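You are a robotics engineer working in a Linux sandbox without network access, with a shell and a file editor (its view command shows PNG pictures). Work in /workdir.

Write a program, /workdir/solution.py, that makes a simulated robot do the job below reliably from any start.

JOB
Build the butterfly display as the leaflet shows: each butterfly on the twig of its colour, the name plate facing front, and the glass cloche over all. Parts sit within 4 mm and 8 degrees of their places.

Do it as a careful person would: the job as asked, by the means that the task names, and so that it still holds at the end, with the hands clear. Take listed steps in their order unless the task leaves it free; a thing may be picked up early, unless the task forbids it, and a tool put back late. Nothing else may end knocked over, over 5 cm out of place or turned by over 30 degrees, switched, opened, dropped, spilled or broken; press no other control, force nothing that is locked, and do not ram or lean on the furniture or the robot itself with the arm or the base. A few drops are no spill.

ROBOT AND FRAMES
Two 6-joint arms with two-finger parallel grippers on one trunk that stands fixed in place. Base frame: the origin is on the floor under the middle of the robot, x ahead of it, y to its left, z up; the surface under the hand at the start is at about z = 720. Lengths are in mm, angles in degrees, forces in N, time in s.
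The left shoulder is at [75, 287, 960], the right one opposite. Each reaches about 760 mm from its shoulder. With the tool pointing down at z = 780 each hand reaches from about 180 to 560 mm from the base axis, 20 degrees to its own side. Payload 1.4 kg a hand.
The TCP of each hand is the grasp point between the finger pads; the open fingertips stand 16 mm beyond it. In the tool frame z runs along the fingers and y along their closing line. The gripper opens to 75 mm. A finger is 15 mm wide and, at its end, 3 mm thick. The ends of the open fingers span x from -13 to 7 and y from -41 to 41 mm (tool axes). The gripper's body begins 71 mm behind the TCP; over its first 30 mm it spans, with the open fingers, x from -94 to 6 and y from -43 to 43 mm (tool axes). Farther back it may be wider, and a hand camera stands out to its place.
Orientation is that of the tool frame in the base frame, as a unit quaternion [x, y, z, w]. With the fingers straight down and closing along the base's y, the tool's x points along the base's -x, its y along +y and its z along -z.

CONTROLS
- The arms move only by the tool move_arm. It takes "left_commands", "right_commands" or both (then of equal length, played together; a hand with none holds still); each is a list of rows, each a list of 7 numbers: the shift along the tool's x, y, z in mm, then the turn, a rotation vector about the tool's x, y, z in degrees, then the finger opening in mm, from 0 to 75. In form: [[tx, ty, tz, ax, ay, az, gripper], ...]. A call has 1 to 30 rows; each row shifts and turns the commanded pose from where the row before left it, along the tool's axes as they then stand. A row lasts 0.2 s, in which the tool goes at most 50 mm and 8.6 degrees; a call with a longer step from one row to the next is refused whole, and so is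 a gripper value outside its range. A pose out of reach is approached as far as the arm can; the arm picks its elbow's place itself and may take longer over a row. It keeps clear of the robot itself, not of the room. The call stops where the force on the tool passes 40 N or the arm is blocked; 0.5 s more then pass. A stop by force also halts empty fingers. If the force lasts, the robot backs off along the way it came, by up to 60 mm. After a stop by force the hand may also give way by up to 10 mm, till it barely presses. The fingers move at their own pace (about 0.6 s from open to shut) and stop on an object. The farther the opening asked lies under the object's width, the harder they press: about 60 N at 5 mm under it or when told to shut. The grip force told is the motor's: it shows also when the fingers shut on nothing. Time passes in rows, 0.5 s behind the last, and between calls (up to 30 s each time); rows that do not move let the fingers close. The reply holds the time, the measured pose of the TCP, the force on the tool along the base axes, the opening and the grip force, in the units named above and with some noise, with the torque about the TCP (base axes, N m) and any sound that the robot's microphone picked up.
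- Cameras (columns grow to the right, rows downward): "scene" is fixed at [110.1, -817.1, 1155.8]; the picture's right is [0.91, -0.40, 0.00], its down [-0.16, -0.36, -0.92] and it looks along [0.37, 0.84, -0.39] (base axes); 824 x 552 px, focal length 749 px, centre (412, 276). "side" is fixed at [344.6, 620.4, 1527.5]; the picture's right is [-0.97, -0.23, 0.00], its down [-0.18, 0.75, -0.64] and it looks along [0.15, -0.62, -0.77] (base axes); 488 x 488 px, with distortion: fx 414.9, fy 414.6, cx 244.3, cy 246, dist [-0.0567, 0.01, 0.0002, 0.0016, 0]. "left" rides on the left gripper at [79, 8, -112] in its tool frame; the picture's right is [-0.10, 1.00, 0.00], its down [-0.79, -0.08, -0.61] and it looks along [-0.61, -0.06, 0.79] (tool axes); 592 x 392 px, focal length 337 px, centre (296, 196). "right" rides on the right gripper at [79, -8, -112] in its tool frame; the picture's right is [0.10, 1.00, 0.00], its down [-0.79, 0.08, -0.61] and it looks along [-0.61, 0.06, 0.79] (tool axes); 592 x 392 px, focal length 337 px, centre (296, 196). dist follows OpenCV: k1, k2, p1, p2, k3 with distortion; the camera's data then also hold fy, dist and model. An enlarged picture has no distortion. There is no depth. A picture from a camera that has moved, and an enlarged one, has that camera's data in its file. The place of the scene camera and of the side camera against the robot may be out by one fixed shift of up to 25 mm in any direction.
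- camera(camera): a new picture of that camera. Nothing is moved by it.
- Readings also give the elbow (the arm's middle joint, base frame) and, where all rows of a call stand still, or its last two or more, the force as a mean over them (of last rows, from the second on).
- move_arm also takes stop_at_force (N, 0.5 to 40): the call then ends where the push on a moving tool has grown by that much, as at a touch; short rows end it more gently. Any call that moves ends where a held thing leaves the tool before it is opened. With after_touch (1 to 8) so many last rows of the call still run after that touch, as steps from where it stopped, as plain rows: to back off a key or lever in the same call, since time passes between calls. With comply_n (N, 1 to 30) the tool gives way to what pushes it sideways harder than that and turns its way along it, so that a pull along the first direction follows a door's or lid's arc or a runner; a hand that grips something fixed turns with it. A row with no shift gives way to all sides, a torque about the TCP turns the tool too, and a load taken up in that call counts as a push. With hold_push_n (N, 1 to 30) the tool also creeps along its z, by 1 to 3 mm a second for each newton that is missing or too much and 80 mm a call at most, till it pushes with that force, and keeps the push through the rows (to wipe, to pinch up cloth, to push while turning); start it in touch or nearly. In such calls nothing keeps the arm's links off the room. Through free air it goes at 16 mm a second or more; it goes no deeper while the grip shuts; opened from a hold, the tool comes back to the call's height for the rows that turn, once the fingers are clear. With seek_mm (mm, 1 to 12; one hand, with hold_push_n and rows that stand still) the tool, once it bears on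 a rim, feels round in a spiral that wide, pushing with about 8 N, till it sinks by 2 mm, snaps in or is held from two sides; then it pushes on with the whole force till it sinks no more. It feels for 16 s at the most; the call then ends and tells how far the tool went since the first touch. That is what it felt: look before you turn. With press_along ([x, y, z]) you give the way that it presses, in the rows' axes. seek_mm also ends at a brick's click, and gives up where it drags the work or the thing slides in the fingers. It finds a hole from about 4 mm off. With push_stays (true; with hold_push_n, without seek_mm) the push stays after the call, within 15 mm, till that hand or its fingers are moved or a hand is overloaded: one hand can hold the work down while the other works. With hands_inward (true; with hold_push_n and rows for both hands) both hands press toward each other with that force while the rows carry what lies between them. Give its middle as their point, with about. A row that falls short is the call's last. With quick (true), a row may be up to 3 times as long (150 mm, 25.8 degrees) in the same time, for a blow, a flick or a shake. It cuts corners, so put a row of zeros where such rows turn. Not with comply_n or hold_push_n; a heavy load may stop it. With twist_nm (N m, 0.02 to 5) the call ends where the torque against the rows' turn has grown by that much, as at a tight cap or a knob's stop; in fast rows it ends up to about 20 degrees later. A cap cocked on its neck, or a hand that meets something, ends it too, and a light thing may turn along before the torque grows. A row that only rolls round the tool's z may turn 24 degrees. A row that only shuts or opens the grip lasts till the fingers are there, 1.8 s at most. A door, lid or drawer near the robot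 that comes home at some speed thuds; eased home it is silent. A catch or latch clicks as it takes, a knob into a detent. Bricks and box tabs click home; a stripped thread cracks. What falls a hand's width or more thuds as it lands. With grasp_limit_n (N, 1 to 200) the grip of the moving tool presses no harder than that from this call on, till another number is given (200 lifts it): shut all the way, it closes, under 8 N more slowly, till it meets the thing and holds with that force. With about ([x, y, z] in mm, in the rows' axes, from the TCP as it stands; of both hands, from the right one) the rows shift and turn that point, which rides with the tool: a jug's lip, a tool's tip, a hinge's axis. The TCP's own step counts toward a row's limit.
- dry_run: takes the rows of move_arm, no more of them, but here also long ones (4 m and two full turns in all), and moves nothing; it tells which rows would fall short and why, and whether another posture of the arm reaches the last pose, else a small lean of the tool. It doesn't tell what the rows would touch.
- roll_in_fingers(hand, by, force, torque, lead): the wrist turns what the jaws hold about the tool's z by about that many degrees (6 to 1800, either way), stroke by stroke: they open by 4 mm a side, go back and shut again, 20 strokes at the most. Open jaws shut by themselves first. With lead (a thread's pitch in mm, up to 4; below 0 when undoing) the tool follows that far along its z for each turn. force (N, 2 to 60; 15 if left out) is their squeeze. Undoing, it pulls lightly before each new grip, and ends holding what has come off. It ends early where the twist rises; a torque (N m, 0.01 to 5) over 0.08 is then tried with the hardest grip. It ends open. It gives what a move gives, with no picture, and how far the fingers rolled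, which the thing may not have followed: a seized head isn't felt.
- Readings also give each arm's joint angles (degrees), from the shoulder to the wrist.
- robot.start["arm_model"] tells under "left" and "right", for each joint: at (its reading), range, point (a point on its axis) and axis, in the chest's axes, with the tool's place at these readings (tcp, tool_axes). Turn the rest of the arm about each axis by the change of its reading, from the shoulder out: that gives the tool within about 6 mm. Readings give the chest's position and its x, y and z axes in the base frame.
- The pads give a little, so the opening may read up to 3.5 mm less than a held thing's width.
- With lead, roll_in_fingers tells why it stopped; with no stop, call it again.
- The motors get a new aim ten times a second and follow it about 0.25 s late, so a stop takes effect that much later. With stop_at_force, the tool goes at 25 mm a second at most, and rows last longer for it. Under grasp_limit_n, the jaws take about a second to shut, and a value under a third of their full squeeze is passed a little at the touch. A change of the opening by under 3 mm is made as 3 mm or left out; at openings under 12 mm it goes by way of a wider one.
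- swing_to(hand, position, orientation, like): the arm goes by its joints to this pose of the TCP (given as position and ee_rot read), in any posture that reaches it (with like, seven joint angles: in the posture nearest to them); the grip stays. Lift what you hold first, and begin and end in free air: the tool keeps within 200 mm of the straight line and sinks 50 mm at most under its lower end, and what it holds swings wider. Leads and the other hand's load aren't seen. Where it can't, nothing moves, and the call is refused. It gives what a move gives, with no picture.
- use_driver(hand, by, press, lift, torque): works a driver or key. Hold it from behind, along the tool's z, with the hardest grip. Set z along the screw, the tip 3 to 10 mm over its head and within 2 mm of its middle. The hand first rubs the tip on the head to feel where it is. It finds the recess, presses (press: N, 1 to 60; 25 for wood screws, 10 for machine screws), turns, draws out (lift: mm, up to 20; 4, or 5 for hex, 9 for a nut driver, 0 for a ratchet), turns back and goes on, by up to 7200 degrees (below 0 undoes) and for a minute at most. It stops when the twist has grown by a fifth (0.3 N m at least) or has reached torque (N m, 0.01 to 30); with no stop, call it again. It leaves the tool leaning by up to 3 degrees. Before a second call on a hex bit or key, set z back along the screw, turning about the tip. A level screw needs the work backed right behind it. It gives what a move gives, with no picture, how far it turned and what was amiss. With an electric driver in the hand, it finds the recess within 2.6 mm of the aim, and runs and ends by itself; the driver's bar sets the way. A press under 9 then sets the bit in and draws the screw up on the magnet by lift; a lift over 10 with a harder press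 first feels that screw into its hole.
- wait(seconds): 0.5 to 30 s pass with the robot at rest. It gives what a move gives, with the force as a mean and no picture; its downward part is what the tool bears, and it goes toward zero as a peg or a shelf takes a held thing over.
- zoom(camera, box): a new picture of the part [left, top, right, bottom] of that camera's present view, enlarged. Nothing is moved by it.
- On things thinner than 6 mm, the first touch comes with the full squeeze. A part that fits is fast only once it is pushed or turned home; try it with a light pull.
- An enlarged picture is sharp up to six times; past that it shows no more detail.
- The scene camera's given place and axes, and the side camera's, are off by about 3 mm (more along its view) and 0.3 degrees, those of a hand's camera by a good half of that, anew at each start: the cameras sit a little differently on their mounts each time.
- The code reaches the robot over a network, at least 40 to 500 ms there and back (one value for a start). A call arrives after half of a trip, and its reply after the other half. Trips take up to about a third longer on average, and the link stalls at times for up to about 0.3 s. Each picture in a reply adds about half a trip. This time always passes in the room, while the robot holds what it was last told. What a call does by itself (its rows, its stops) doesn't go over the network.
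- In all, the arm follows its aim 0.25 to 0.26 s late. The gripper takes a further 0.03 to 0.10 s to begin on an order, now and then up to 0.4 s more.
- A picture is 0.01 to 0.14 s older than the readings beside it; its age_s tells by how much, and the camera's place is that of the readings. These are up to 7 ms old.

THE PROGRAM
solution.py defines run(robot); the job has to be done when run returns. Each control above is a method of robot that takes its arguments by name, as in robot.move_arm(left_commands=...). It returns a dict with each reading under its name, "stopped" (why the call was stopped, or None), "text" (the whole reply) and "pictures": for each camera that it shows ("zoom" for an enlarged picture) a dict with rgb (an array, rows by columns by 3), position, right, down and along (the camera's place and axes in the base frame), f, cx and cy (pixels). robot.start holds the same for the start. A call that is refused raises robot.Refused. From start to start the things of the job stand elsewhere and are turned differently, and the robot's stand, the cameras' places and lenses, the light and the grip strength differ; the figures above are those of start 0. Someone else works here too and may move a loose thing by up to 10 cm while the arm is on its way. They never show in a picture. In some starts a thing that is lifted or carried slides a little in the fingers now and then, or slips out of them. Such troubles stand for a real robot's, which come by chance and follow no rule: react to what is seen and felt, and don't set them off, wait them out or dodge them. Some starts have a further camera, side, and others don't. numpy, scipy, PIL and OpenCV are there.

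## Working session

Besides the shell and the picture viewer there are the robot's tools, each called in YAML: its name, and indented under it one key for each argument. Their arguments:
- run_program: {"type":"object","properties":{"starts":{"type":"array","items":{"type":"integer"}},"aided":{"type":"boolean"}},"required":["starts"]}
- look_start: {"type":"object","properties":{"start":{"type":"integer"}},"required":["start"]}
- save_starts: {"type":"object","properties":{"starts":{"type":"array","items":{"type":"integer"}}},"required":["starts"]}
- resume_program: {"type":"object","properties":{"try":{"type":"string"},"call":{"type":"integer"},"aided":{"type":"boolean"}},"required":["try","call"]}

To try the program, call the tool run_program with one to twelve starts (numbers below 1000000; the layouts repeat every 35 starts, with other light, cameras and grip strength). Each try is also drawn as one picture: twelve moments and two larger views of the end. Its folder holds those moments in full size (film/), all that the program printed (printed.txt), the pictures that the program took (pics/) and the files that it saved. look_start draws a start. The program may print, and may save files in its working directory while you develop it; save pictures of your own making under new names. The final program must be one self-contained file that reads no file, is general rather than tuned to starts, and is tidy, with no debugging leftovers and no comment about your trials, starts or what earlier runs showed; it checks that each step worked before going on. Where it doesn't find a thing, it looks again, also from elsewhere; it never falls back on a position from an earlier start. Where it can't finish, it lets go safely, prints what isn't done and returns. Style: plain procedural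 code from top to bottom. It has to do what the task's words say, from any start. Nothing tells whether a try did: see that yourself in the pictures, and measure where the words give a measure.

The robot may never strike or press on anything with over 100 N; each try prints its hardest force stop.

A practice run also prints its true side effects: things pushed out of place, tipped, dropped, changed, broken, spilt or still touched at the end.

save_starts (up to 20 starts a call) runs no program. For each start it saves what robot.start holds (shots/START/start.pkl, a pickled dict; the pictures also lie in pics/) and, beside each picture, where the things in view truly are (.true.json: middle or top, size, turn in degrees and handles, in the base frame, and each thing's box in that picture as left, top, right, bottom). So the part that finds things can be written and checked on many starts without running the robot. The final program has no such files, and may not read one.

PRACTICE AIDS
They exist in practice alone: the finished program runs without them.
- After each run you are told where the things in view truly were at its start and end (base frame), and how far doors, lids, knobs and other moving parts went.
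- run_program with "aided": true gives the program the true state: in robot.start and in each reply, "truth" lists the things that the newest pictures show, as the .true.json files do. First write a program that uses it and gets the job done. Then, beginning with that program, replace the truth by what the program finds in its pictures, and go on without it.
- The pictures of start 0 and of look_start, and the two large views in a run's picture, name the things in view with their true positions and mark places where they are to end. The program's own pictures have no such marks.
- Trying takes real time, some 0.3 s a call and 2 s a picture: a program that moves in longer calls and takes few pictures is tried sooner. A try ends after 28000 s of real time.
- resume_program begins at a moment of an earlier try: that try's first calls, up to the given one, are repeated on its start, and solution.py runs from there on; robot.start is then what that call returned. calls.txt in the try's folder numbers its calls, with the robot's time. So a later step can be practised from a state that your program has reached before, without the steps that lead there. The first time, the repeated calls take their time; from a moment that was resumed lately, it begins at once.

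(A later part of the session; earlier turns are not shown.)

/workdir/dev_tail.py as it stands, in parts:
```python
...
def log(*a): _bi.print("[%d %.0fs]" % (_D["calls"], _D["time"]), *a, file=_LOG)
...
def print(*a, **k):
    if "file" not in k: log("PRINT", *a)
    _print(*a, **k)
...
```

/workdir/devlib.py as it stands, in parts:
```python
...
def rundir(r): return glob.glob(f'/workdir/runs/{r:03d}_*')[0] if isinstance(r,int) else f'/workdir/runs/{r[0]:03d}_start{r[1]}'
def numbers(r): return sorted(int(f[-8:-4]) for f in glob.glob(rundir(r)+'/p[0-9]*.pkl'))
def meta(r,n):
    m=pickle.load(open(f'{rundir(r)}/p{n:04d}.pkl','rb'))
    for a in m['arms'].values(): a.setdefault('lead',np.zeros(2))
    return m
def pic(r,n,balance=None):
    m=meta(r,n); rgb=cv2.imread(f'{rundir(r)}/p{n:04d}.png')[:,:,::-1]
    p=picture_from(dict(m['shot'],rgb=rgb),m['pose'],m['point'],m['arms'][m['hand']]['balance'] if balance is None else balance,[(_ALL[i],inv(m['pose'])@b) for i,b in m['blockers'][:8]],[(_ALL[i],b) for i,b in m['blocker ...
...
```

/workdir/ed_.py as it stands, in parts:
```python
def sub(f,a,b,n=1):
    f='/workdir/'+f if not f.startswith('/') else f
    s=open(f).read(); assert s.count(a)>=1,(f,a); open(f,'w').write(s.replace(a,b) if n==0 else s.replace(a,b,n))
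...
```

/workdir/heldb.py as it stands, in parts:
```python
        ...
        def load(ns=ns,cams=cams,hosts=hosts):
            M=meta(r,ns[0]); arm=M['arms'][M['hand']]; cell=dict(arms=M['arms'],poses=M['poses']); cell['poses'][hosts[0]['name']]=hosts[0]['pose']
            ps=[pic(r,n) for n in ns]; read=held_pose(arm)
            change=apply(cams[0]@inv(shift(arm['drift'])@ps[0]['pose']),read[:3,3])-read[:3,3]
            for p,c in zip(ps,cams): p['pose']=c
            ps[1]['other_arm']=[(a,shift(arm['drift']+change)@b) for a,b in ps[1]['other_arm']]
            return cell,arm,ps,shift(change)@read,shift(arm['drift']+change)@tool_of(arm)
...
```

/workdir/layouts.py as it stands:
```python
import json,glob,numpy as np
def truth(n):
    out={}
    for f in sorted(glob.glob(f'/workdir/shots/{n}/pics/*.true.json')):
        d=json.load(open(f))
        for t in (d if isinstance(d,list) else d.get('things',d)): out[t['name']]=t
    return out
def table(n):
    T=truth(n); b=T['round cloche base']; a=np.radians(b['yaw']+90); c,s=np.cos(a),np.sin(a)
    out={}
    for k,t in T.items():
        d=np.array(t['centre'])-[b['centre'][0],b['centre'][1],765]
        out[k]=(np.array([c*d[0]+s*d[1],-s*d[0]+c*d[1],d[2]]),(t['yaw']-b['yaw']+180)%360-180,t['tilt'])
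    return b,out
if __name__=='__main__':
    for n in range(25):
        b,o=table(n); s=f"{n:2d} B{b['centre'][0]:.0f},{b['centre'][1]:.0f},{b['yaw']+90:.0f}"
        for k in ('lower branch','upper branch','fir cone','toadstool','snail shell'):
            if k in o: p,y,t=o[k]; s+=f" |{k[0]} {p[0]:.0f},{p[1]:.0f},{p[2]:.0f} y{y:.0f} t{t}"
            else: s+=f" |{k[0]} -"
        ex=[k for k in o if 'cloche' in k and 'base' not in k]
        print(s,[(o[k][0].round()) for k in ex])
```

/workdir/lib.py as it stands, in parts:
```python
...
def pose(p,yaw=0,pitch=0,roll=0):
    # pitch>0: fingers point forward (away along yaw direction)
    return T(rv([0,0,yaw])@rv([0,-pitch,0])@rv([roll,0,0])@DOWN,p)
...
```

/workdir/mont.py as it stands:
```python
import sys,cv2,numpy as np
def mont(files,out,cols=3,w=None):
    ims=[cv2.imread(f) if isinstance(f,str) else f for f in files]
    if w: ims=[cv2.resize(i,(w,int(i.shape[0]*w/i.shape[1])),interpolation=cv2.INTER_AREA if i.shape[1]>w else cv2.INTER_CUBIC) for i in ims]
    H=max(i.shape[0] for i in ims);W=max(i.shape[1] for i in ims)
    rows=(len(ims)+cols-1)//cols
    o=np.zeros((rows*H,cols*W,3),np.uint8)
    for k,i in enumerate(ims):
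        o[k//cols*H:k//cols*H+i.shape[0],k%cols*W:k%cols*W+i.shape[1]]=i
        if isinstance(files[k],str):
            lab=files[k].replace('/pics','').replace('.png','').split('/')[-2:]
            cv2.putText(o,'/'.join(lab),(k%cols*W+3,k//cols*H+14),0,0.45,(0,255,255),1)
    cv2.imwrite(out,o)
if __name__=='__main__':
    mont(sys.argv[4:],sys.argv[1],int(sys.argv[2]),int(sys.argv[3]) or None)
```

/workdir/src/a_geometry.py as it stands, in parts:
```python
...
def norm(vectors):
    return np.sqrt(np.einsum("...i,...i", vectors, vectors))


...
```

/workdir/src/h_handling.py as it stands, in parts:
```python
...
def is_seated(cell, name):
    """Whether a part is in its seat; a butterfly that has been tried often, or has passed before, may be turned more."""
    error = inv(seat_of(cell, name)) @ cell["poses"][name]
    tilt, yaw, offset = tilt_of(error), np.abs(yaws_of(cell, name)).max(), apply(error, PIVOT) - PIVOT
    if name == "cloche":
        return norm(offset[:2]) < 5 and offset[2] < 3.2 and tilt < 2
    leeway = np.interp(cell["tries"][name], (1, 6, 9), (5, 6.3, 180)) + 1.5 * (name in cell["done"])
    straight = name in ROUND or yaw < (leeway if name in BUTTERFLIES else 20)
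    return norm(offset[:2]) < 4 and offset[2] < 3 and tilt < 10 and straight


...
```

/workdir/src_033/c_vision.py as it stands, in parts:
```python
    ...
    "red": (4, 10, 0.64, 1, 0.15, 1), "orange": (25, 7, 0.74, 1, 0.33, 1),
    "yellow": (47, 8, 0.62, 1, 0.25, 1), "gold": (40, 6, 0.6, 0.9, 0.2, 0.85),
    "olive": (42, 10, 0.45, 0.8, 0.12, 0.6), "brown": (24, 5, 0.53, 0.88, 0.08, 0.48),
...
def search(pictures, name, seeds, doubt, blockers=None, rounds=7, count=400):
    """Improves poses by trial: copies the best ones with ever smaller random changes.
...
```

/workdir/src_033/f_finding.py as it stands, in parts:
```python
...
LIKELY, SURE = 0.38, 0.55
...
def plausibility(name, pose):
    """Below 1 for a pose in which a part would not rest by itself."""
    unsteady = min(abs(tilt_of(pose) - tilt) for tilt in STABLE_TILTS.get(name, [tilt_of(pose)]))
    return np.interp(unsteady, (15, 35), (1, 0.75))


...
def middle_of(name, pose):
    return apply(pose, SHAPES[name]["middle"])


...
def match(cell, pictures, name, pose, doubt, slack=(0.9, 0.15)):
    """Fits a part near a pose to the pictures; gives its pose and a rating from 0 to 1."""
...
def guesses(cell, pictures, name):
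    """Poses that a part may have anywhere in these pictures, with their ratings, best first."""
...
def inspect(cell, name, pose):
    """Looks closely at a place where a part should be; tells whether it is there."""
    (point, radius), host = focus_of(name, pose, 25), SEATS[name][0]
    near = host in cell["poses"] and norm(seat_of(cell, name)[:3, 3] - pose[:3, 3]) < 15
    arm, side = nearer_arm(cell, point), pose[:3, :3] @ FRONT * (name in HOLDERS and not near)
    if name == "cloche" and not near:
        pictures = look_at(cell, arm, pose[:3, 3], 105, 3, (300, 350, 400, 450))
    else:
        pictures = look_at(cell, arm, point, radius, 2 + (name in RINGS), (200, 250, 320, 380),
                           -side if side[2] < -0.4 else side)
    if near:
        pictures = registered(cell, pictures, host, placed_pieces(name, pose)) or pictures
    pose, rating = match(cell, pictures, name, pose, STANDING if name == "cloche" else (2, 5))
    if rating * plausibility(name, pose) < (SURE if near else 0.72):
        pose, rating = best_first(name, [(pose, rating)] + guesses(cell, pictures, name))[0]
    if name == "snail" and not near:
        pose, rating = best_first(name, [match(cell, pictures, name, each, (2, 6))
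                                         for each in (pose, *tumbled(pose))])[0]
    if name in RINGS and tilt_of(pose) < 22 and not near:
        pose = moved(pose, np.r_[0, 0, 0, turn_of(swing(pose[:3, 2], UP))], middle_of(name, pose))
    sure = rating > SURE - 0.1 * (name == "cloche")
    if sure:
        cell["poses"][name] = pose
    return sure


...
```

```bash
cd /workdir && cat ed_.py && cp -r src src_035 && python3 - <<'EOF'
from ed_ import *
sub(C,'"gold": (40, 6, 0.6, 0.9, 0.2, 0.85)','"gold": (43, 7, 0.57, 0.9, 0.2, 0.85)')
sub(H,'+ 1.5 * (name in cell["done"])','+ 0.8 * (name in cell["done"])')
sub(F,'''    if rating * plausibility(name, pose) < (SURE if near else 0.72):
        pose, rating''','''    if near and rating > SURE - 0.1:
        cell["poses"][name] = pose
        return True
    if rating * plausibility(name, pose) < 0.72:
        pose, rating''')
sub(F,'''    sure = rating > SURE - 0.1 * (name == "cloche")''','''    sure = rating > SURE + {"cloche": -0.1, "name plate": 0.08}.get(name, 0)''')
EOF
cat stock.py
```

```text
def sub(f,a,b,n=1):
    f='/workdir/'+f if not f.startswith('/') else f
    s=open(f).read(); assert s.count(a)>=1,(f,a); open(f,'w').write(s.replace(a,b) if n==0 else s.replace(a,b,n))
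A,B,C,D,E_,F,G,H,Z=['src/'+x+'.py' for x in 'a_geometry b_shapes c_vision d_motion e_looking f_finding g_planning h_handling z_main'.split()]
def func(f,name,text):
    import re
    f='/workdir/'+f; s=open(f).read(); a=s.index('def '+name+'('); m=re.search(r'\n\n\n(?=\S)',s[a:]); b=a+m.start() if m else len(s.rstrip('\n'))
    open(f,'w').write(s[:a]+text.strip('\n')+s[b:])
# replays the survey of a run: how far each scattered part's best guess lies from the truth
exec(open('/workdir/devlib.py').read())
import layouts
for a in sys.argv[1:]:
    r=tuple(map(int,a.split('/'))); f=sorted(glob.glob(rundir(r)+'/cp*.pkl'))[0]; last=int(f[-8:-4]); cell=pickle.load(open(f,'rb'))
    P=[pic(r,n) for n in [n for n in numbers(r) if n<=last][-14:]]; T=layouts.table(r[1]%35)[1]; out=[]; t0=time.time()
    for name in (*STANDS,*RINGS): cell['poses'].pop(name,None)
    bf={n:cell['poses'].pop(n) for n in BUTTERFLIES+['name plate'] if n in cell['poses']}
    for name in (*STANDS,'toadstool','snail','fir cone'):
        if name=='toadstool': cell['poses'].update(bf)
        g=guesses(cell,P,name); p,y,t=T[name+' shell'*(name=='snail')]
        if g and g[0][1]>LIKELY: cell['poses'][name]=g[0][0]
        wrong=[x for q,x in g if norm(middle_of(name,q)-p)>25]
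        out.append('%s %s'%(name[:4],'r%.2f d%.0f dt%.0f w%.2f'%(g[0][1],norm(middle_of(name,g[0][0])-p),tilt_of(g[0][0])-t,max(wrong+[0])) if g else 'NONE'))
    print(a,' | '.join(out),'%.0fs'%(time.time()-t0),flush=True)
```

```bash
cd /workdir && cat > gold2.py <<'EOF'
import re
from devlib import *
import devlib
res=[]
for f in sorted(glob.glob('runs/*/log.txt')):
    run=f.split('/')[1]
    if int(run[:3])<32 or not os.path.exists(f[:-3]+'pkl'): continue
    r=(int(run[:3]),int(run[9:]))
    L=pickle.load(open(rundir(r)+'/log.pkl','rb')); out=[]
    for l in open(f):
        p=re.search(r'match #(\d+) \[(.*?)\] name plate .* r([\d.]+) s([\d.]+)',l)
        if not p or float(p.group(4))<0.55: continue
        call,ns,bodies,cams=L['fits'][int(p.group(1))]; pose=bodies[0]['pose']
        P=[dict(pic(r,n),pose=c) for n,c in zip(ns,cams)]; m=meta(r,ns[-1])
        q,x=match(dict(poses=m['poses']),P,'name plate',pose,(2,0.5) if len(P)==1 else (1.5,3))
        out.append('%s>%.2f(%.1f)'%(p.group(3),x,norm(q[:3,3]-pose[:3,3])))
    f=sorted(glob.glob(rundir(r)+'/cp*.pkl'))[0]; last=int(f[-8:-4]); cell=pickle.load(open(f,'rb'))
    P=[pic(r,n) for n in [n for n in numbers(r) if n<=last][-14:]]
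    g=guesses(cell,P,'name plate')
    print(r,' '.join(out),'| stock',[round(float(x),2) for _,x in g],middle_of('name plate',g[0][0]).round(),flush=True)
EOF
OMP_NUM_THREADS=1 python3 gold2.py
```

```text
(32, 44) 0.73>0.77(0.6) 0.62>0.62(2.2) 0.56>0.60(1.0) 0.48>0.71(0.3) | stock [0.69, 0.67, 0.64, 0.21, 0.17, 0.11] [-137.    1.  -22.]
(32, 51) 0.87>0.86(0.6) 0.60>0.59(0.6) 0.53>0.57(2.1) 0.67>0.72(1.0) 0.51>0.73(0.6) | stock [0.89] [-139.   -0.  -18.]
(32, 52) 0.87>0.88(0.3) 0.54>0.54(0.2) 0.65>0.70(1.0) 0.58>0.71(0.8) | stock [0.8] [-140.    0.  -18.]
(32, 54) 0.89>0.89(0.3) 0.56>0.58(1.2) 0.56>0.58(0.3) 0.80>0.81(0.2) 0.57>0.57(0.2) 0.62>0.64(1.1) 0.49>0.60(0.1) 0.46>0.71(3.6) | stock [0.85] [-140.   -0.  -17.]
(32, 55) 0.87>0.89(0.4) 0.62>0.63(0.7) 0.60>0.64(1.0) 0.52>0.62(0.1) 0.49>0.69(0.6) | stock [0.88] [-139.   -0.  -19.]
(32, 58) 0.80>0.84(0.4) 0.57>0.56(0.2) 0.52>0.59(0.3) 0.71>0.84(0.3) | stock [0.82] [-139.   -0.  -19.]
(33, 79) 0.78>0.87(0.4) 0.62>0.64(1.6) 0.62>0.64(1.4) 0.67>0.74(0.1) 0.64>0.79(0.7) 0.72>0.82(0.6) 0.70>0.75(6.6) | stock [0.74] [-138.    0.  -20.]
(33, 86) 0.88>0.86(0.6) 0.62>0.58(0.7) 0.60>0.57(2.2) 0.55>0.68(0.1) 0.55>0.73(0.4) 0.48>0.69(1.1) 0.55>0.74(1.0) | stock [0.78] [-139.   -0.  -18.]
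(33, 87) 0.86>0.89(0.1) 0.59>0.58(1.8) 0.60>0.58(0.9) 0.57>0.62(0.8) 0.48>0.68(0.4) 0.30>0.34(0.4) 0.66>0.76(0.3) 0.58>0.64(0.7) | stock [0.87] [-139.   -0.  -19.]
(33, 89) 0.87>0.88(0.3) 0.66>0.64(1.1) 0.66>0.65(0.9) 0.73>0.77(0.2) 0.65>0.65(0.8) 0.72>0.76(0.5) 0.67>0.73(1.3) | stock [0.86] [-139.   -0.  -18.]
(33, 90) 0.84>0.76(0.6) 0.66>0.64(0.8) 0.62>0.63(0.7) 0.64>0.72(0.2) 0.57>0.76(1.2) 0.61>0.79(1.2) 0.63>0.77(0.9) | stock [0.86] [-139.   -0.  -18.]
(33, 93) 0.83>0.84(0.3) 0.65>0.61(1.3) 0.64>0.64(0.6) 0.77>0.80(0.6) 0.58>0.70(0.3) 0.64>0.74(0.4) 0.75>0.79(0.6) | stock [0.88] [-139.    0.  -19.]
(34, 70) 0.88>0.89(0.2) 0.65>0.60(1.4) 0.60>0.63(1.7) 0.64>0.70(0.2) 0.72>0.81(0.9) 0.69>0.77(0.5) 0.69>0.79(0.6) | stock [0.9] [-138.   -0.  -19.]
(34, 73) 0.77>0.79(0.3) 0.55>0.59(1.0) 0.63>0.62(0.5) 0.59>0.66(0.7) 0.45>0.55(0.7) 0.47>0.58(0.9) 0.55>0.65(1.0) | stock [0.86] [-140.    0.  -17.]
(34, 74) 0.87>0.85(0.1) 0.63>0.63(0.9) 0.64>0.64(3.6) 0.66>0.72(0.7) 0.68>0.80(1.4) | stock [0.87] [-139.   -0.  -18.]
(34, 77) 0.82>0.76(0.6) 0.66>0.66(0.6) 0.62>0.63(0.7) 0.62>0.69(1.1) 0.52>0.71(0.9) 0.55>0.73(0.9) 0.61>0.71(0.4) | stock [0.67, 0.65, 0.61, 0.32, 0.3, 0.08] [-141.    1.  -15.]
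(34, 83) 0.69>0.77(2.0) 0.55>0.58(0.5) 0.74>0.79(0.4) 0.76>0.85(0.5) 0.71>0.81(0.6) 0.82>0.87(0.4) | stock [0.61, 0.6, 0.6, 0.59, 0.44, 0.3] [-140.    0.  -18.]
(34, 88) 0.79>0.83(0.2) 0.62>0.61(0.2) 0.62>0.62(0.4) 0.51>0.57(1.3) 0.66>0.81(0.8) 0.55>0.78(0.7) 0.59>0.73(1.4) | stock [0.85] [-140.   -1.  -18.]
(35, 106) 0.79>0.82(0.8) 0.61>0.61(1.2) 0.60>0.61(0.6) 0.48>0.62(0.2) 0.48>0.68(0.6) 0.54>0.73(0.6) 0.51>0.66(0.4) | stock [0.92] [-139.    1.  -18.]
(35, 110) 0.82>0.86(0.0) 0.53>0.52(0.6) 0.57>0.66(0.7) 0.46>0.70(0.8) 0.41>0.70(0.3) 0.53>0.75(0.3) | stock [0.85] [-140.   -0.  -18.]
(35, 115) 0.83>0.85(0.2) 0.53>0.65(1.1) 0.45>0.61(0.6) 0.52>0.73(0.5) 0.59>0.66(0.8) | stock [0.81] [-140.   -0.  -19.]
(35, 121) 0.87>0.84(0.3) 0.63>0.62(1.4) 0.64>0.63(0.1) 0.54>0.74(0.5) 0.52>0.64(1.1) 0.56>0.78(0.6) 0.50>0.64(0.5) | stock [0.86] [-139.   -0.  -19.]
(35, 123) 0.74>0.79(0.2) 0.63>0.64(0.1) 0.62>0.61(0.8) 0.50>0.56(1.7) 0.51>0.65(0.7) 0.56>0.69(1.0) 0.55>0.64(1.6) | stock [0.87] [-139.    0.  -18.]
(35, 74) 0.85>0.86(0.2) 0.63>0.62(1.2) 0.66>0.63(1.3) 0.58>0.67(0.7) 0.60>0.75(0.9) 0.64>0.73(0.9) 0.70>0.75(0.6) | stock [0.89] [-139.   -0.  -18.]
```

```bash
cd /workdir && sed -n '/===== yellow/,/===== purple/p' runs/035_start123/log.txt | cut -c1-170 | head -50; cat src/d_motion.py
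```

```text
[764 1185s] ===== yellow butterfly
[768 1193s] match #263 [766, 768] yellow butterfly [ -95.8 -381.9  -31.8    0.1   -4.7    1.4] d[-0.9  0.1  1.1  0.2 -5.4  0.2] r0.78 s0.68 (0.3s)
[768 1193s] locate  (7.0s)
[768 1193s] is_seated yellow butterfly False [ -77.3 -411.3 -106.8    0.1   -4.5    0.7] (0.0s)
[768 1193s] plan yellow butterfly merit -28 right [ 0  0 20] y-90 p-10  (1.0s)
[770 1198s] match #264 [770] yellow butterfly [ -97.  -382.1  -32.4    0.1   -4.9    1.4] d[-1.2 -0.2 -0.6 -0.  -0.2  0. ] r0.48 s0.79 (0.1s)
[772 1201s] match #265 [772] yellow butterfly [ -96.4 -382.4  -32.8    0.2   -5.2    1.6] d[ 0.6 -0.3 -0.4  0.2 -0.3  0.2] r0.46 s0.69 (0.1s)
[772 1201s] is_seated yellow butterfly False [ -78.  -411.8 -107.8    0.2   -5.     0.9] (0.0s)
[777 1209s] take width 10.5 (14.2s)
[786 1225s] registered #266 [785, 786] upper branch s0.78 tilt 0.1 yaw 0.7 [-2.4  3.8 -1.6] [0.5 1.7 1.1] (0.3s)
[786 1225s] fit_held #267 s0.74 d[-0.1  1.3  1.9  1.6  0.2 -0. ] (0.6s)
[786 1225s] observe off [ 0.   5.9 29.2  1.6 -0.5  0.3] drift [-2.4  3.6 -1.5] (2.5s)
[790 1230s] registered #268 [789, 790] upper branch s0.82 tilt 0.1 yaw 0.5 [-0.3  0.5 -0.4] [0.5 1.6 1.3] (0.1s)
[790 1230s] fit_held #269 s0.71 d[ 0.4 -0.1  0.1 -0.3 -0.4  0. ] (0.2s)
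[790 1230s] observe off [-0.1  0.4 15.7 -0.5  0.2 -0.2] drift [-2.8  4.  -1.9] (2.3s)
[796 1236s] registered #270 [795, 796] upper branch s0.84 tilt 0.6 yaw 0.5 [-0.1  0.4 -0.1] [0.6 1.1 0.9] (0.1s)
[796 1236s] fit_held #271 s0.63 d[-0.2 -0.3 -0.4 -0.4 -0.  -0. ] (0.3s)
[796 1236s] observe off [ 0.1 -0.2  6.5 -1.4  0.2 -0.3] drift [-2.9  4.3 -1.9] (2.5s)
[799 1239s] registered #272 [798, 799] upper branch s0.88 tilt 0.7 yaw 0.2 [-0.   0.1  0.4] [0.8 1.  0.8] (0.1s)
[799 1239s] fit_held #273 s0.62 d[ 0.1 -0.2 -0.3 -0.7 -0.1  0. ] (0.2s)
[799 1239s] observe off [ 0.8 -0.2  0.4 -1.7  0.1  0.1] drift [-2.9  4.1 -1.5] (2.0s)
[799 1239s] sink [ 0.8 -0.1  0.4] (13.6s)
[801 1243s] put TROUBLE a pose is out of the right arm's reach
[801 1243s] PRINT yellow butterfly: a pose is out of the right arm's reach
[801 1243s] ===== yellow butterfly
[806 1252s] registered #274 [804, 806] upper branch s0.86 tilt 0.5 yaw 3.1 [ 1.2 -0.7  0.6] [0.6 0.3 0.8] (0.1s)
[806 1252s] match #275 [804, 806] yellow butterfly [-23.7  28.9  75.5  -1.7  -0.8   3.2] d[-0.7 -1.2 -0.1 -2.5  1.2  5.9] r0.54 s0.47 (0.2s)
[806 1252s] guesses yellow butterfly [0.73 0.45 0.3  0.25 0.23 0.04] (array([-25.,  30., 104.]), 'tilt 3')
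[806 1252s] locate  (14.8s)
[806 1252s] is_seated yellow butterfly False [ 0.9 -0.1  0.2 -3.  -0.9 38. ] (0.0s)
[806 1252s] plan yellow butterfly merit -15 left [ 0  1 19] y-79 p45  (1.5s)
[810 1264s] match #276 [810] yellow butterfly [-23.   26.3  74.6  -2.3  -1.2  41.6] d[ 0.8 -2.5 -1.2  0.1 -0.1  0.5] r0.73 s0.75 (0.1s)
[812 1266s] match #277 [812] yellow butterfly [-22.4  26.1  74.1  -2.3  -1.2  41.6] d[ 0.6 -0.2 -0.5  0.  -0.  -0. ] r0.73 s0.77 (0.1s)
[812 1266s] is_seated yellow butterfly False [ 2.2 -2.9 -1.5 -2.8 -1.2 38.5] (0.0s)
[816 1272s] take width 10.5 (26.3s)
[823 1284s] registered #278 [822, 823] upper branch s0.84 tilt 0.2 yaw 3.7 [0.3 2.  1.6] [0.5 0.9 1.4] (0.1s)
[823 1284s] fit_held #279 s0.70 d[ 0.   1.8  0.4  0.1 -0.   0. ] (0.2s)
[823 1284s] observe off [ 0.3  4.4 25.4  0.8  0.2 -0.3] drift [0.3 2.1 1.6] (2.1s)
[827 1288s] registered #280 [826, 827] upper branch s0.84 tilt 0.2 yaw 3.7 [ 0.2  0.4 -0.5] [0.5 1.  1.4] (0.1s)
[827 1288s] fit_held #281 s0.67 d[-0.1 -0.2 -0.1 -0.2  0.1 -0. ] (0.2s)
[827 1288s] observe off [ 0.   0.6 15.7 -0.3  0.1 -0.4] drift [0.4 2.5 1. ] (2.0s)
[833 1295s] registered #282 [832, 833] upper branch s0.78 tilt 0.7 yaw 3.5 [ 0.2 -0.8 -0.2] [0.9 0.7 0.9] (0.1s)
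[833 1295s] fit_held #283 s0.59 d[ 0.3  0.6  0.6  0.7 -0.5  0. ] (0.6s)
[833 1295s] observe off [ 0.3  0.1  4.5 -0.2 -0.6 -0.1] drift [0.6 1.8 0.8] (2.5s)
[837 1299s] registered #284 [836, 837] upper branch s0.82 tilt 0.7 yaw 0.7 [-0.8 -1.5 -0.2] [-0.1  0.7  1.1] (0.1s)
[837 1299s] fit_held #285 s0.61 d[ 0.7  1.6  0.6  1.2 -0.8 -0.1] (0.6s)
[837 1299s] observe off [ 1.3  0.   0.5  0.2 -1.1  1. ] drift [-0.4  1.1  0.8] (4.5s)
[837 1299s] sink [ 1.5 -0.2  0.1] (26.7s)
[840 1305s] put  (54.6s)
[842 1305s] registered #286 [841, 842] upper branch s0.84 tilt 0.7 yaw 0.7 [-0.6  1.9  1. ] [-0.1  0.7  1. ] (0.1s)


# ------------------------------------------------------------------ motion

REST = np.array([0.0, -8.0, 78.0, 70.0, 0.0, 0.0])
# about how many mm the hand goes for each degree of a joint
LEVERS = (8, 7, 6, 4, 3, 2)
OPEN, ARMS_APART, BLOCKED = 75.0, 30.0, 12.0


def reading_of(reply, hand):
    return frame(Rotation.from_quat(reply[hand + "_ee_rot"]).as_matrix(), reply[hand + "_position"])


def camera_of(shot):
    return frame(np.array([shot["right"], shot["down"], shot["along"]]).T, shot["position"])


def new_arm(start, hand):
    reading, shot = reading_of(start, hand), start["pictures"][hand]
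    lens = inv(reading) @ camera_of(shot)
    return dict(hand=hand, command=reading, joints=joints_for(hand, reading), play=0.0,
                offsets=np.zeros(6), lead=np.zeros(2), mount=shift(0, 0, -MOSS_HEIGHT), lens=lens, camera=lens,
                f=shot["f"], centre=np.array([shot["cx"], shot["cy"]]), balance=np.ones(3),
                size=np.array(shot["rgb"].shape[1::-1]), opening=OPEN, width=start[hand + "_width"],
                holds=None, held=None, drift=np.zeros(3), gripped=0.0, load=0.0,
                friction=np.zeros(6), aim=joints_for(hand, reading), watched=np.zeros(3))


def other_arm(cell, arm):
    return cell["arms"][OTHER[arm["hand"]]]


def holder_of(cell, name):
    return next((arm for arm in cell["arms"].values() if arm["holds"] == name), None)


def tool_of(arm):
    return true_tool(arm, arm["joints"])


def held_pose(arm):
    return tool_of(arm) @ arm["held"]


def command_for(arm, joints):
    """The pose to command so that the motors come to these angles against friction and load."""
    return links(arm["hand"], joints + arm["friction"] - give(arm, joints))[-1]


def set_aim(arm, joints):
    """Notes the angles that the motors are sent to, and to which side friction then holds them back."""
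    friction = arm["friction"] + FRICTION_RATE * (joints - arm["aim"])
    arm.update(aim=joints, friction=np.clip(friction, -FRICTION_LAG, FRICTION_LAG))


def forget_lag(arm, share):
    """Takes a share of the arm's lag for an error in the record of what it was told."""
    arm["aim"] = arm["aim"] + share * (arm["joints"] - arm["aim"])
    arm["command"] = command_for(arm, arm["aim"])


def send(cell, arm, poses, speed=1.0, **options):
    """Commands a run of poses in the robot's frame; tells whether the call was stopped."""
    rows = []
    for pose in poses:
        step = inv(arm["command"]) @ pose
        count = int(max(norm(step[:3, 3]) / 48, norm(turn_of(step)) / 8.3) / speed) + 1
        for index in range(count):
            row = inv(between(np.eye(4), step, index / count)) @ between(np.eye(4), step, (index + 1) / count)
            rows.append([*map(float, row[:3, 3]), *map(float, turn_of(row)), float(arm["opening"])])
        arm["command"] = pose
    fell_short = False
    for first in range(0, len(rows), 30):
        reply = cell["robot"].move_arm(**{arm["hand"] + "_commands": rows[first:first + 30]}, **options)
        for hand, each in cell["arms"].items():
            joints = joints_for(hand, reading_of(reply, hand))
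            play = np.clip(each["play"] + each["joints"][0] - joints[0], -FIRST_JOINT_PLAY, FIRST_JOINT_PLAY)
            each.update(joints=joints, play=play, width=reply[hand + "_width"])
        fell_short = fell_short or "out of reach" in reply["text"]
        if reply["stopped"]:
            break
    lag = inv(command_for(arm, arm["joints"])) @ arm["command"]
    if reply["stopped"]:
        arm.update(command=reading_of(reply, arm["hand"]), aim=arm["joints"], friction=np.zeros(6))
    elif fell_short and (norm(lag[:3, 3]) > 10 or norm(turn_of(lag)) > 2):
        forget_lag(arm, 1.0)
    return bool(reply["stopped"])


def set_fingers(cell, arm, opening, **options):
    arm["opening"] = opening
    send(cell, arm, [arm["command"]] * 2, **options)


def drive(cell, arm, joints, speed):
    """Sends the motors straight to these angles, or as near as they can go, and lets the arm come to rest."""
    if np.isnan(joints).any():
        raise Trouble("a pose is out of the %s arm's reach" % arm["hand"])
    set_aim(arm, np.clip(joints, JOINT_LOW, JOINT_HIGH))
    send(cell, arm, [command_for(arm, arm["aim"])] * 3, speed)


def lag_of(arm):
    """How far the tool stays behind its aim; a load hides that."""
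    return norm((true_tool(arm, arm["aim"]) - tool_of(arm))[:3, 3]) * (not arm["load"])


def nudge(cell, arm, pose, share=1.0, speed=0.3):
    """Moves straight by a share of the way from where the tool is to a pose."""
    drive(cell, arm, arm["aim"] + share * (motor_joints(arm, pose) - arm["joints"]), speed)


def miss_of(arm, pose):
    """The way that the tool, or the foot of a part that it holds, has to go to a pose, and the angle."""
    tool, foot = tool_of(arm), arm["held"][:3, 3] if arm["holds"] else np.zeros(3)
    return apply(pose, foot) - apply(tool, foot), norm(turn_of(inv(tool) @ pose))


def approach(cell, arm, pose, share=1.0, speed=0.17):
    """Nudges the tool toward a pose; a turn too small for the wrist to make is left out."""
    way, angle = miss_of(arm, pose)
    nudge(cell, arm, pose if angle > 0.8 else shift(way) @ tool_of(arm), share, speed)


def settle(cell, arm, pose, within=0.8, tries=5):
    """Nudges the tool until the readings put it at a pose; it goes back if something holds it up."""
    start = arm["aim"]
    for index in range(tries):
        way, angle = miss_of(arm, pose)
        if norm(way) < within and angle < within + 0.5:
            break
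        approach(cell, arm, pose, 1.0 if index == 0 else 0.8)
        if lag_of(arm) > BLOCKED:
            drive(cell, arm, start, 0.3)
            raise Trouble("the %s hand met something" % arm["hand"])


def sheet(corner, across, up, spacing=14):
    """Points over a parallelogram."""
    u, v = (np.linspace(0, 1, int(norm(np.array(side)) / spacing) + 2) for side in (across, up))
    return (np.array(corner) + u[:, None, None] * np.array(across) + v[:, None] * np.array(up)).reshape(-1, 3)


BODY = np.concatenate([sheet((160, -485, 825), (0, 970, 0), (0, 0, 70)),
                       sheet((100, -485, 895), (0, 970, 0), (60, 0, 0))]
                      + [ring(radius, height, at, 16) for height in (930, 960, 990, 1020)
                         for radius, at in ((70, (0, 0)), (45, SHOULDER["left"]), (45, SHOULDER["right"]))])
LEAFLET, LEAFLET_FOOT = sheet((0, -200, TABLE), (0, 800, 0), (120, 0, 280), 20), 172.0


def obstacles(cell, arm, without=(), other_at=None, shove=0):
    """A cloud of points on all that this arm must not touch.

    The leaflet stands behind the tray and all parts. The other arm counts as standing at the
    joint angles other_at, if they are given. Loose parts may be pushed aside by shove mm.
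    """
    things = {name: apply(pose, SHAPES[name]["cloud"]) for name, pose in cell["poses"].items()}
    foot = max([LEAFLET_FOOT] + [min(points[:, 0].max(), 250) for points in things.values()])
    groups = [(apply(arm["mount"], BODY), 12), (LEAFLET + (foot, 0, 0), 8 * (foot == LEAFLET_FOOT))]
    margins = {"cloche": 4, **{name: -shove for name in KEY_COLOURS if name not in cell["done"]}}
    groups += [(points, margins.get(name, 0)) for name, points in things.items() if name not in without]
    if "cloche" not in things and not holder_of(cell, "cloche"):
        groups.append((sheet((-60, 180, 178), (230, 0, 0), (0, 340, 0)), 4))
    if other_at is not None:
        groups += [(apply(pose, piece["skin"][:, :3]), ARMS_APART)
                   for piece, pose in carried_pieces(other_arm(cell, arm), other_at)]
    cloud = np.concatenate([np.c_[points, np.full(len(points), margin)] for points, margin in groups])
    return cloud[np.argsort(-cloud[:, 2])].T.copy()


def carried_pieces(arm, joints):
    pieces = arm_pieces(arm, joints, max(arm["width"], arm["opening"]))
    if arm["holds"]:
        pieces.append((SHAPES[arm["holds"]]["hull"], true_tool(arm, joints) @ arm["held"]))
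    return pieces


def floor_under(points):
    on_tray = (np.abs(points[..., 0] + 16) < 152) & (np.abs(points[..., 1] - 3) < 439)
    return np.where(on_tray, TRAY - 0.5, TABLE)


def clearance(pieces, cloud, enough, floor=True):
    """The least gap between (piece, pose) pairs and a cloud or the floor, up to enough."""
    least = enough
    for piece, pose in pieces:
        corners = apply(pose, piece["corners"])
        low, high = corners.min(axis=0) - enough - ARMS_APART, corners.max(axis=0) + enough + ARMS_APART
        if floor:
            least = min(least, (corners[:, 2] - floor_under(corners)).min())
        near = cloud[:, np.searchsorted(-cloud[2], -high[2]):np.searchsorted(-cloud[2], -low[2])]
        near = near[:, (near[0] > low[0]) & (near[0] < high[0]) & (near[1] > low[1]) & (near[1] < high[1])]
        if near.size:
            local = (near[:3].T - pose[:3, 3]) @ pose[:3, :3]
            least = min(least, -(depth_in(piece, local) + near[3]).max())
    return least


def leg(start, end, spacing):
    """Joint angles from start to end, so that no part of the hand moves farther between two."""
    return np.linspace(start, end, int(np.abs(end - start) @ LEVERS / spacing) + 2)


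def raised(arm, joints, height):
    """Joint angles that have the tool straight above where these have it, or else as high by the shoulder."""
    straight = motor_joints(arm, shift(0, 0, height) @ true_tool(arm, joints))
    return straight if joint_room(straight) > -2 else joints + height * np.array([0, -0.13, 0, 0.04, 0, 0])


def route(arm, goal, cloud):
    """Corners of a clear way in joint angles, or None.

    Ways grow from both ends, first upward and then at random, until two of them can be joined.
    """
    ends = [arm["joints"], goal]
    gaps = [clearance(carried_pieces(arm, joints), cloud, 14) - 1 for joints in ends]

    def is_clear(begin, end):
        for joints in RANDOM.permutation(leg(begin, end, 14)):
            ramps = [gap + 0.02 * (np.abs(joints - near) @ LEVERS) for gap, near in zip(gaps, ends)]
            if clearance(carried_pieces(arm, joints), cloud, 14) < min(13, *ramps):
                return False
        return True

    if is_clear(*ends):
        return ends
    ways = [[[joints]] for joints in ends]
    for index, side in itertools.product(range(1, 120), (1, 0)):
        way = ways[side][RANDOM.integers(len(ways[side])) if index > 5 else 0]
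        detour = way[-1] + RANDOM.uniform() * ((REST - way[-1]) / 2 + 18 * RANDOM.normal(size=6))
        corner = np.clip(detour if index > 5 else raised(arm, way[-1], 42 * index), JOINT_LOW + 1, JOINT_HIGH - 1)
        if is_clear(way[-1], corner):
            ways[side].append(way + [corner])
            for other in ways[1 - side][:6] + ways[1 - side][6:][-3:]:
                if is_clear(corner, other[-1]):
                    return (way + [corner] + other[::-1])[::1 - 2 * side]
    return None


def stand_back(cell, arm):
    """Takes an empty hand to its resting place, if there is a way."""
    if not arm["holds"] and np.abs(arm["joints"] - REST).max() > 5:
        corners = route(arm, REST, obstacles(cell, arm, other_at=other_arm(cell, arm)["joints"]))
        if corners is not None:
            follow(cell, arm, corners)


def try_travel(cell, arm, goal):
    """Takes the arm to these joint angles, if there is a way; the other arm makes room."""
    if joint_room(goal) < -2:
        return False
    other = other_arm(cell, arm)
    cloud = obstacles(cell, arm, other_at=other["joints"])
    crowded = clearance(carried_pieces(arm, goal), cloud[:, cloud[3] == ARMS_APART], 30, False) < 30
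    corners = None if crowded and not other["holds"] else route(arm, goal, cloud)
    if corners is None and not other["holds"]:
        stand_back(cell, other)
        corners = route(arm, goal, obstacles(cell, arm, other_at=other["joints"]))
    if corners is not None:
        follow(cell, arm, corners)
    return corners is not None


def travel(cell, arm, goal):
    if not try_travel(cell, arm, goal):
        raise Trouble("there is no clear way for the %s arm" % arm["hand"])


def follow(cell, arm, corners):
    """Goes through the corners of a way; a lag that is left at its end is taken out of the command."""
    poses, speed = [], 0.5 if arm["load"] else 0.95
    for begin, end in zip(corners, corners[1:]):
        fine = links(arm["hand"], np.linspace(begin, end, 40))[-1]
        steps = inv(fine[:-1]) @ fine[1:]
        rows = np.cumsum(np.r_[0, np.maximum(norm(steps[:, :3, 3]) / 48, norm(turn_of(steps)) / 8.3)]) / speed
        count = int(rows[-1] * 1.03) + 1
        marks = np.r_[0.4, np.arange(1, count + 1) - 0.4, count, count] / count
        shares = np.interp(np.sort(marks) * rows[-1], rows, np.linspace(0, 1, 40))
        set_aim(arm, end)
        poses += list(command_for(arm, begin + shares[:, None] * (end - begin)))
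    if send(cell, arm, poses[:-1]):
        raise Trouble("the %s arm was stopped on its way" % arm["hand"])
    if lag_of(arm) > 1.5 * BLOCKED:
        drive(cell, arm, leg(arm["joints"], corners[-2], 60)[1], 0.3)
        forget_lag(arm, lag_of(arm) > BLOCKED)
        raise Trouble("the %s arm met something" % arm["hand"])
    if lag_of(arm) > 0.5 * BLOCKED:
        forget_lag(arm, 0.5)
```

```bash
cd /workdir && sed -n 95,229p src/a_geometry.py
```

```text
    """The least rotation that takes one direction to another."""
    axis = np.cross(start, end) + [1e-9, 0, 0]
    angle = np.degrees(np.arctan2(norm(axis), np.sum(start * end, axis=-1)))
    return turn(unit(axis) * angle[..., None])


def between(start, end, share):
    rotation = start[:3, :3] @ turn(turn_of(inv(start) @ end) * share)
    return frame(rotation, start[:3, 3] + share * (end[:3, 3] - start[:3, 3]))


def pointing(yaw, pitch=0.0, roll=0.0):
    """Tool axes with the fingers down, then pitched toward the heading yaw."""
    return spin(2, yaw) @ spin(1, -np.asarray(pitch)) @ spin(0, roll) @ spin(1, 180)


def least_squares(residuals, start, rounds, soft):
    """Gauss-Newton fit that discounts residuals beyond soft after two rounds."""
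    values = np.array(start, float)
    for index in range(rounds):
        now = residuals(values)
        slopes = np.array([(residuals(values + step) - now) * 1e3
                           for step in np.eye(len(values)) * 1e-3])
        weights = 1 / (1 + (now / soft) ** 2 * (index > 1))
        values -= np.linalg.solve(slopes * weights @ slopes.T, slopes @ (weights * now))
    return values


# -------------------------------------------------------------- kinematics

SHOULDER = {"left": (60, 300, 960.1), "right": (60, -300, 960.1)}
WRIST_TO_TOOL = shift(166.3, 0, -44) @ spin(1, 90)
STRAIGHT_ELBOW = 13.8
JOINT_LOW = np.array([-110, -88, 17, -88, -88, -118])
JOINT_HIGH = np.array([110, 118, 175, 88, 88, 118])
LINK_MASSES = ((1, 1.5, (0, 0, 132)), (2, 1.0, (122, 0, 30)), (3, 0.45, (74, 0, 40)),
               (4, 0.4, (35, 0, 0)), (6, 0.6, (-40, 0, -90)))
JOINT_FLEX = np.array([0, 0.04, 0.02, 0.36, 0.7, 0])
JOINT_PLAY = np.array([0, 0.1, 0, 0.08, 0.08, 0.04])
FIRST_JOINT_PLAY = 0.1
MOTOR_GIVE = np.array([0, 0.72, 0.72, 5.7, 5.7, 0])
# how far friction holds each motor back, and how fast that builds up when the joint turns round
FRICTION_LAG = np.array([0.1, 0.32, 0.14, 0.1, 0.15, 0.1])
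FRICTION_RATE = np.array([0.8, 3.5, 1.2, 0.8, 1.1, 1.1])


def links(hand, joints):
    """Frames of the six links and of the tool, in the robot's frame."""
    q = np.moveaxis(np.asarray(joints, float), -1, 0)
    steps = [shift(SHOULDER[hand]) @ spin(2, q[0]), shift(20, 0, 0) @ spin(1, q[1]),
             shift(0, 0, 264) @ spin(1, q[2] - 90), shift(245, 0, 60) @ spin(1, q[3]),
             shift(74, 0, 0) @ spin(2, q[4]), spin(0, q[5]), WRIST_TO_TOOL]
    return list(itertools.accumulate(steps, np.matmul))


def joints_for(hand, poses):
    """Elbow-up joint angles for tool poses in the robot's frame; NaN beyond reach."""
    wrist = poses @ inv(WRIST_TO_TOOL)
    x, y, z = np.moveaxis(wrist[..., :3, 3] - SHOULDER[hand], -1, 0)
    first = np.degrees(np.arctan2(y, x))
    local = spin(2, -first) @ wrist
    fifth = np.degrees(np.arcsin(np.clip(local[..., 1, 0], -1, 1)))
    sixth = np.degrees(np.arctan2(-local[..., 1, 2], local[..., 1, 1]))
    dip = np.arctan2(-local[..., 2, 0], local[..., 0, 0])
    dip = np.where(dip < -np.pi / 2, dip + 2 * np.pi, dip)
    out, up = np.hypot(x, y) - 20 - 74 * np.cos(dip), z + 74 * np.sin(dip)
    span, forearm = np.hypot(out, up), np.hypot(245, 60)
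    with np.errstate(invalid="ignore"):
        at_shoulder = np.arccos((264 ** 2 + span ** 2 - forearm ** 2) / (2 * 264 * span))
        at_elbow = np.arccos((264 ** 2 + forearm ** 2 - span ** 2) / (2 * 264 * forearm))
    second = np.degrees(np.arctan2(out, up) - at_shoulder)
    third = 180 - np.degrees(at_elbow - np.arctan2(60, 245))
    fourth = np.degrees(dip) - second - third + 90
    return np.stack([first, second, third, fourth, fifth, sixth], axis=-1)


def joint_room(joints):
    """Degrees to the nearest joint limit; the elbow ends where the arm is straight."""
    room = np.minimum(joints - JOINT_LOW, JOINT_HIGH - joints).min(axis=-1)
    return np.nan_to_num(np.minimum(room, (joints[..., 2] - 24) / 3), nan=-99)


def torques_of(hand, joints, masses):
    """The torques in N m that (link, kg, place) masses put on the joints."""
    frames = links(hand, joints)
    torques = np.zeros(np.shape(joints))
    for link, mass, middle in masses:
        place = frames[link] @ np.r_[middle, 1]
        for joint, axis in enumerate((2, 1, 1, 1, 2, 0)[:link + 1]):
            arm, way = place - frames[joint][..., 3], frames[joint][..., axis]
            lever = arm[..., 0] * way[..., 1] - arm[..., 1] * way[..., 0]
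            torques[..., joint] += lever * mass * 0.00981
    return torques


def sag(hand, joints, load):
    """How far the links hang below the motors' angles under their weight and a load (kg)."""
    torques = torques_of(hand, joints, LINK_MASSES + ((6, load, (0, 0, 0)),))
    return JOINT_FLEX * torques + JOINT_PLAY * np.tanh(torques / 0.05)


def give(arm, joints):
    """How far the soft motors yield to the arm's load."""
    return MOTOR_GIVE * torques_of(arm["hand"], joints, [(6, arm["load"], (0, 0, 9))])


def shortfall(arm, joints):
    """What an almost straight arm loses of the lead that its tool has over the readings."""
    first, bend = np.radians(joints[..., 0]), np.radians(joints[..., 2] - STRAIGHT_ELBOW)
    outward = np.abs(arm["lead"][0] * np.cos(first) + arm["lead"][1] * np.sin(first))
    kept = np.clip(22.5 * np.sin(bend) / (outward + 1e-6), 0, 1)
    return np.multiply.outer(1 - kept, np.r_[arm["lead"], 0])


def true_tool(arm, joints):
    """Where the tool truly is in the table frame at these motor angles."""
    bent = joints + arm["offsets"] + sag(arm["hand"], joints, arm["load"])
    bent[..., 0] += arm["play"]
    return arm["mount"] @ shift(-shortfall(arm, joints)) @ links(arm["hand"], bent)[-1]


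def rough_joints(arm, poses, rounds=6):
    """Motor angles for tool poses of the table frame, leaving out the sag."""
    poses, short = inv(arm["mount"]) @ poses, np.zeros(3)
    for _ in range(rounds):
        joints = joints_for(arm["hand"], shift(short) @ poses) - arm["offsets"]
        short = shortfall(arm, joints)
    return joints


def motor_joints(arm, pose):
    """The motor angles that bring the tool to this pose of the table frame."""
    joints = rough_joints(arm, pose, 10)
    joints[0] -= arm["play"]
    return joints - sag(arm["hand"], joints, arm["load"])
```

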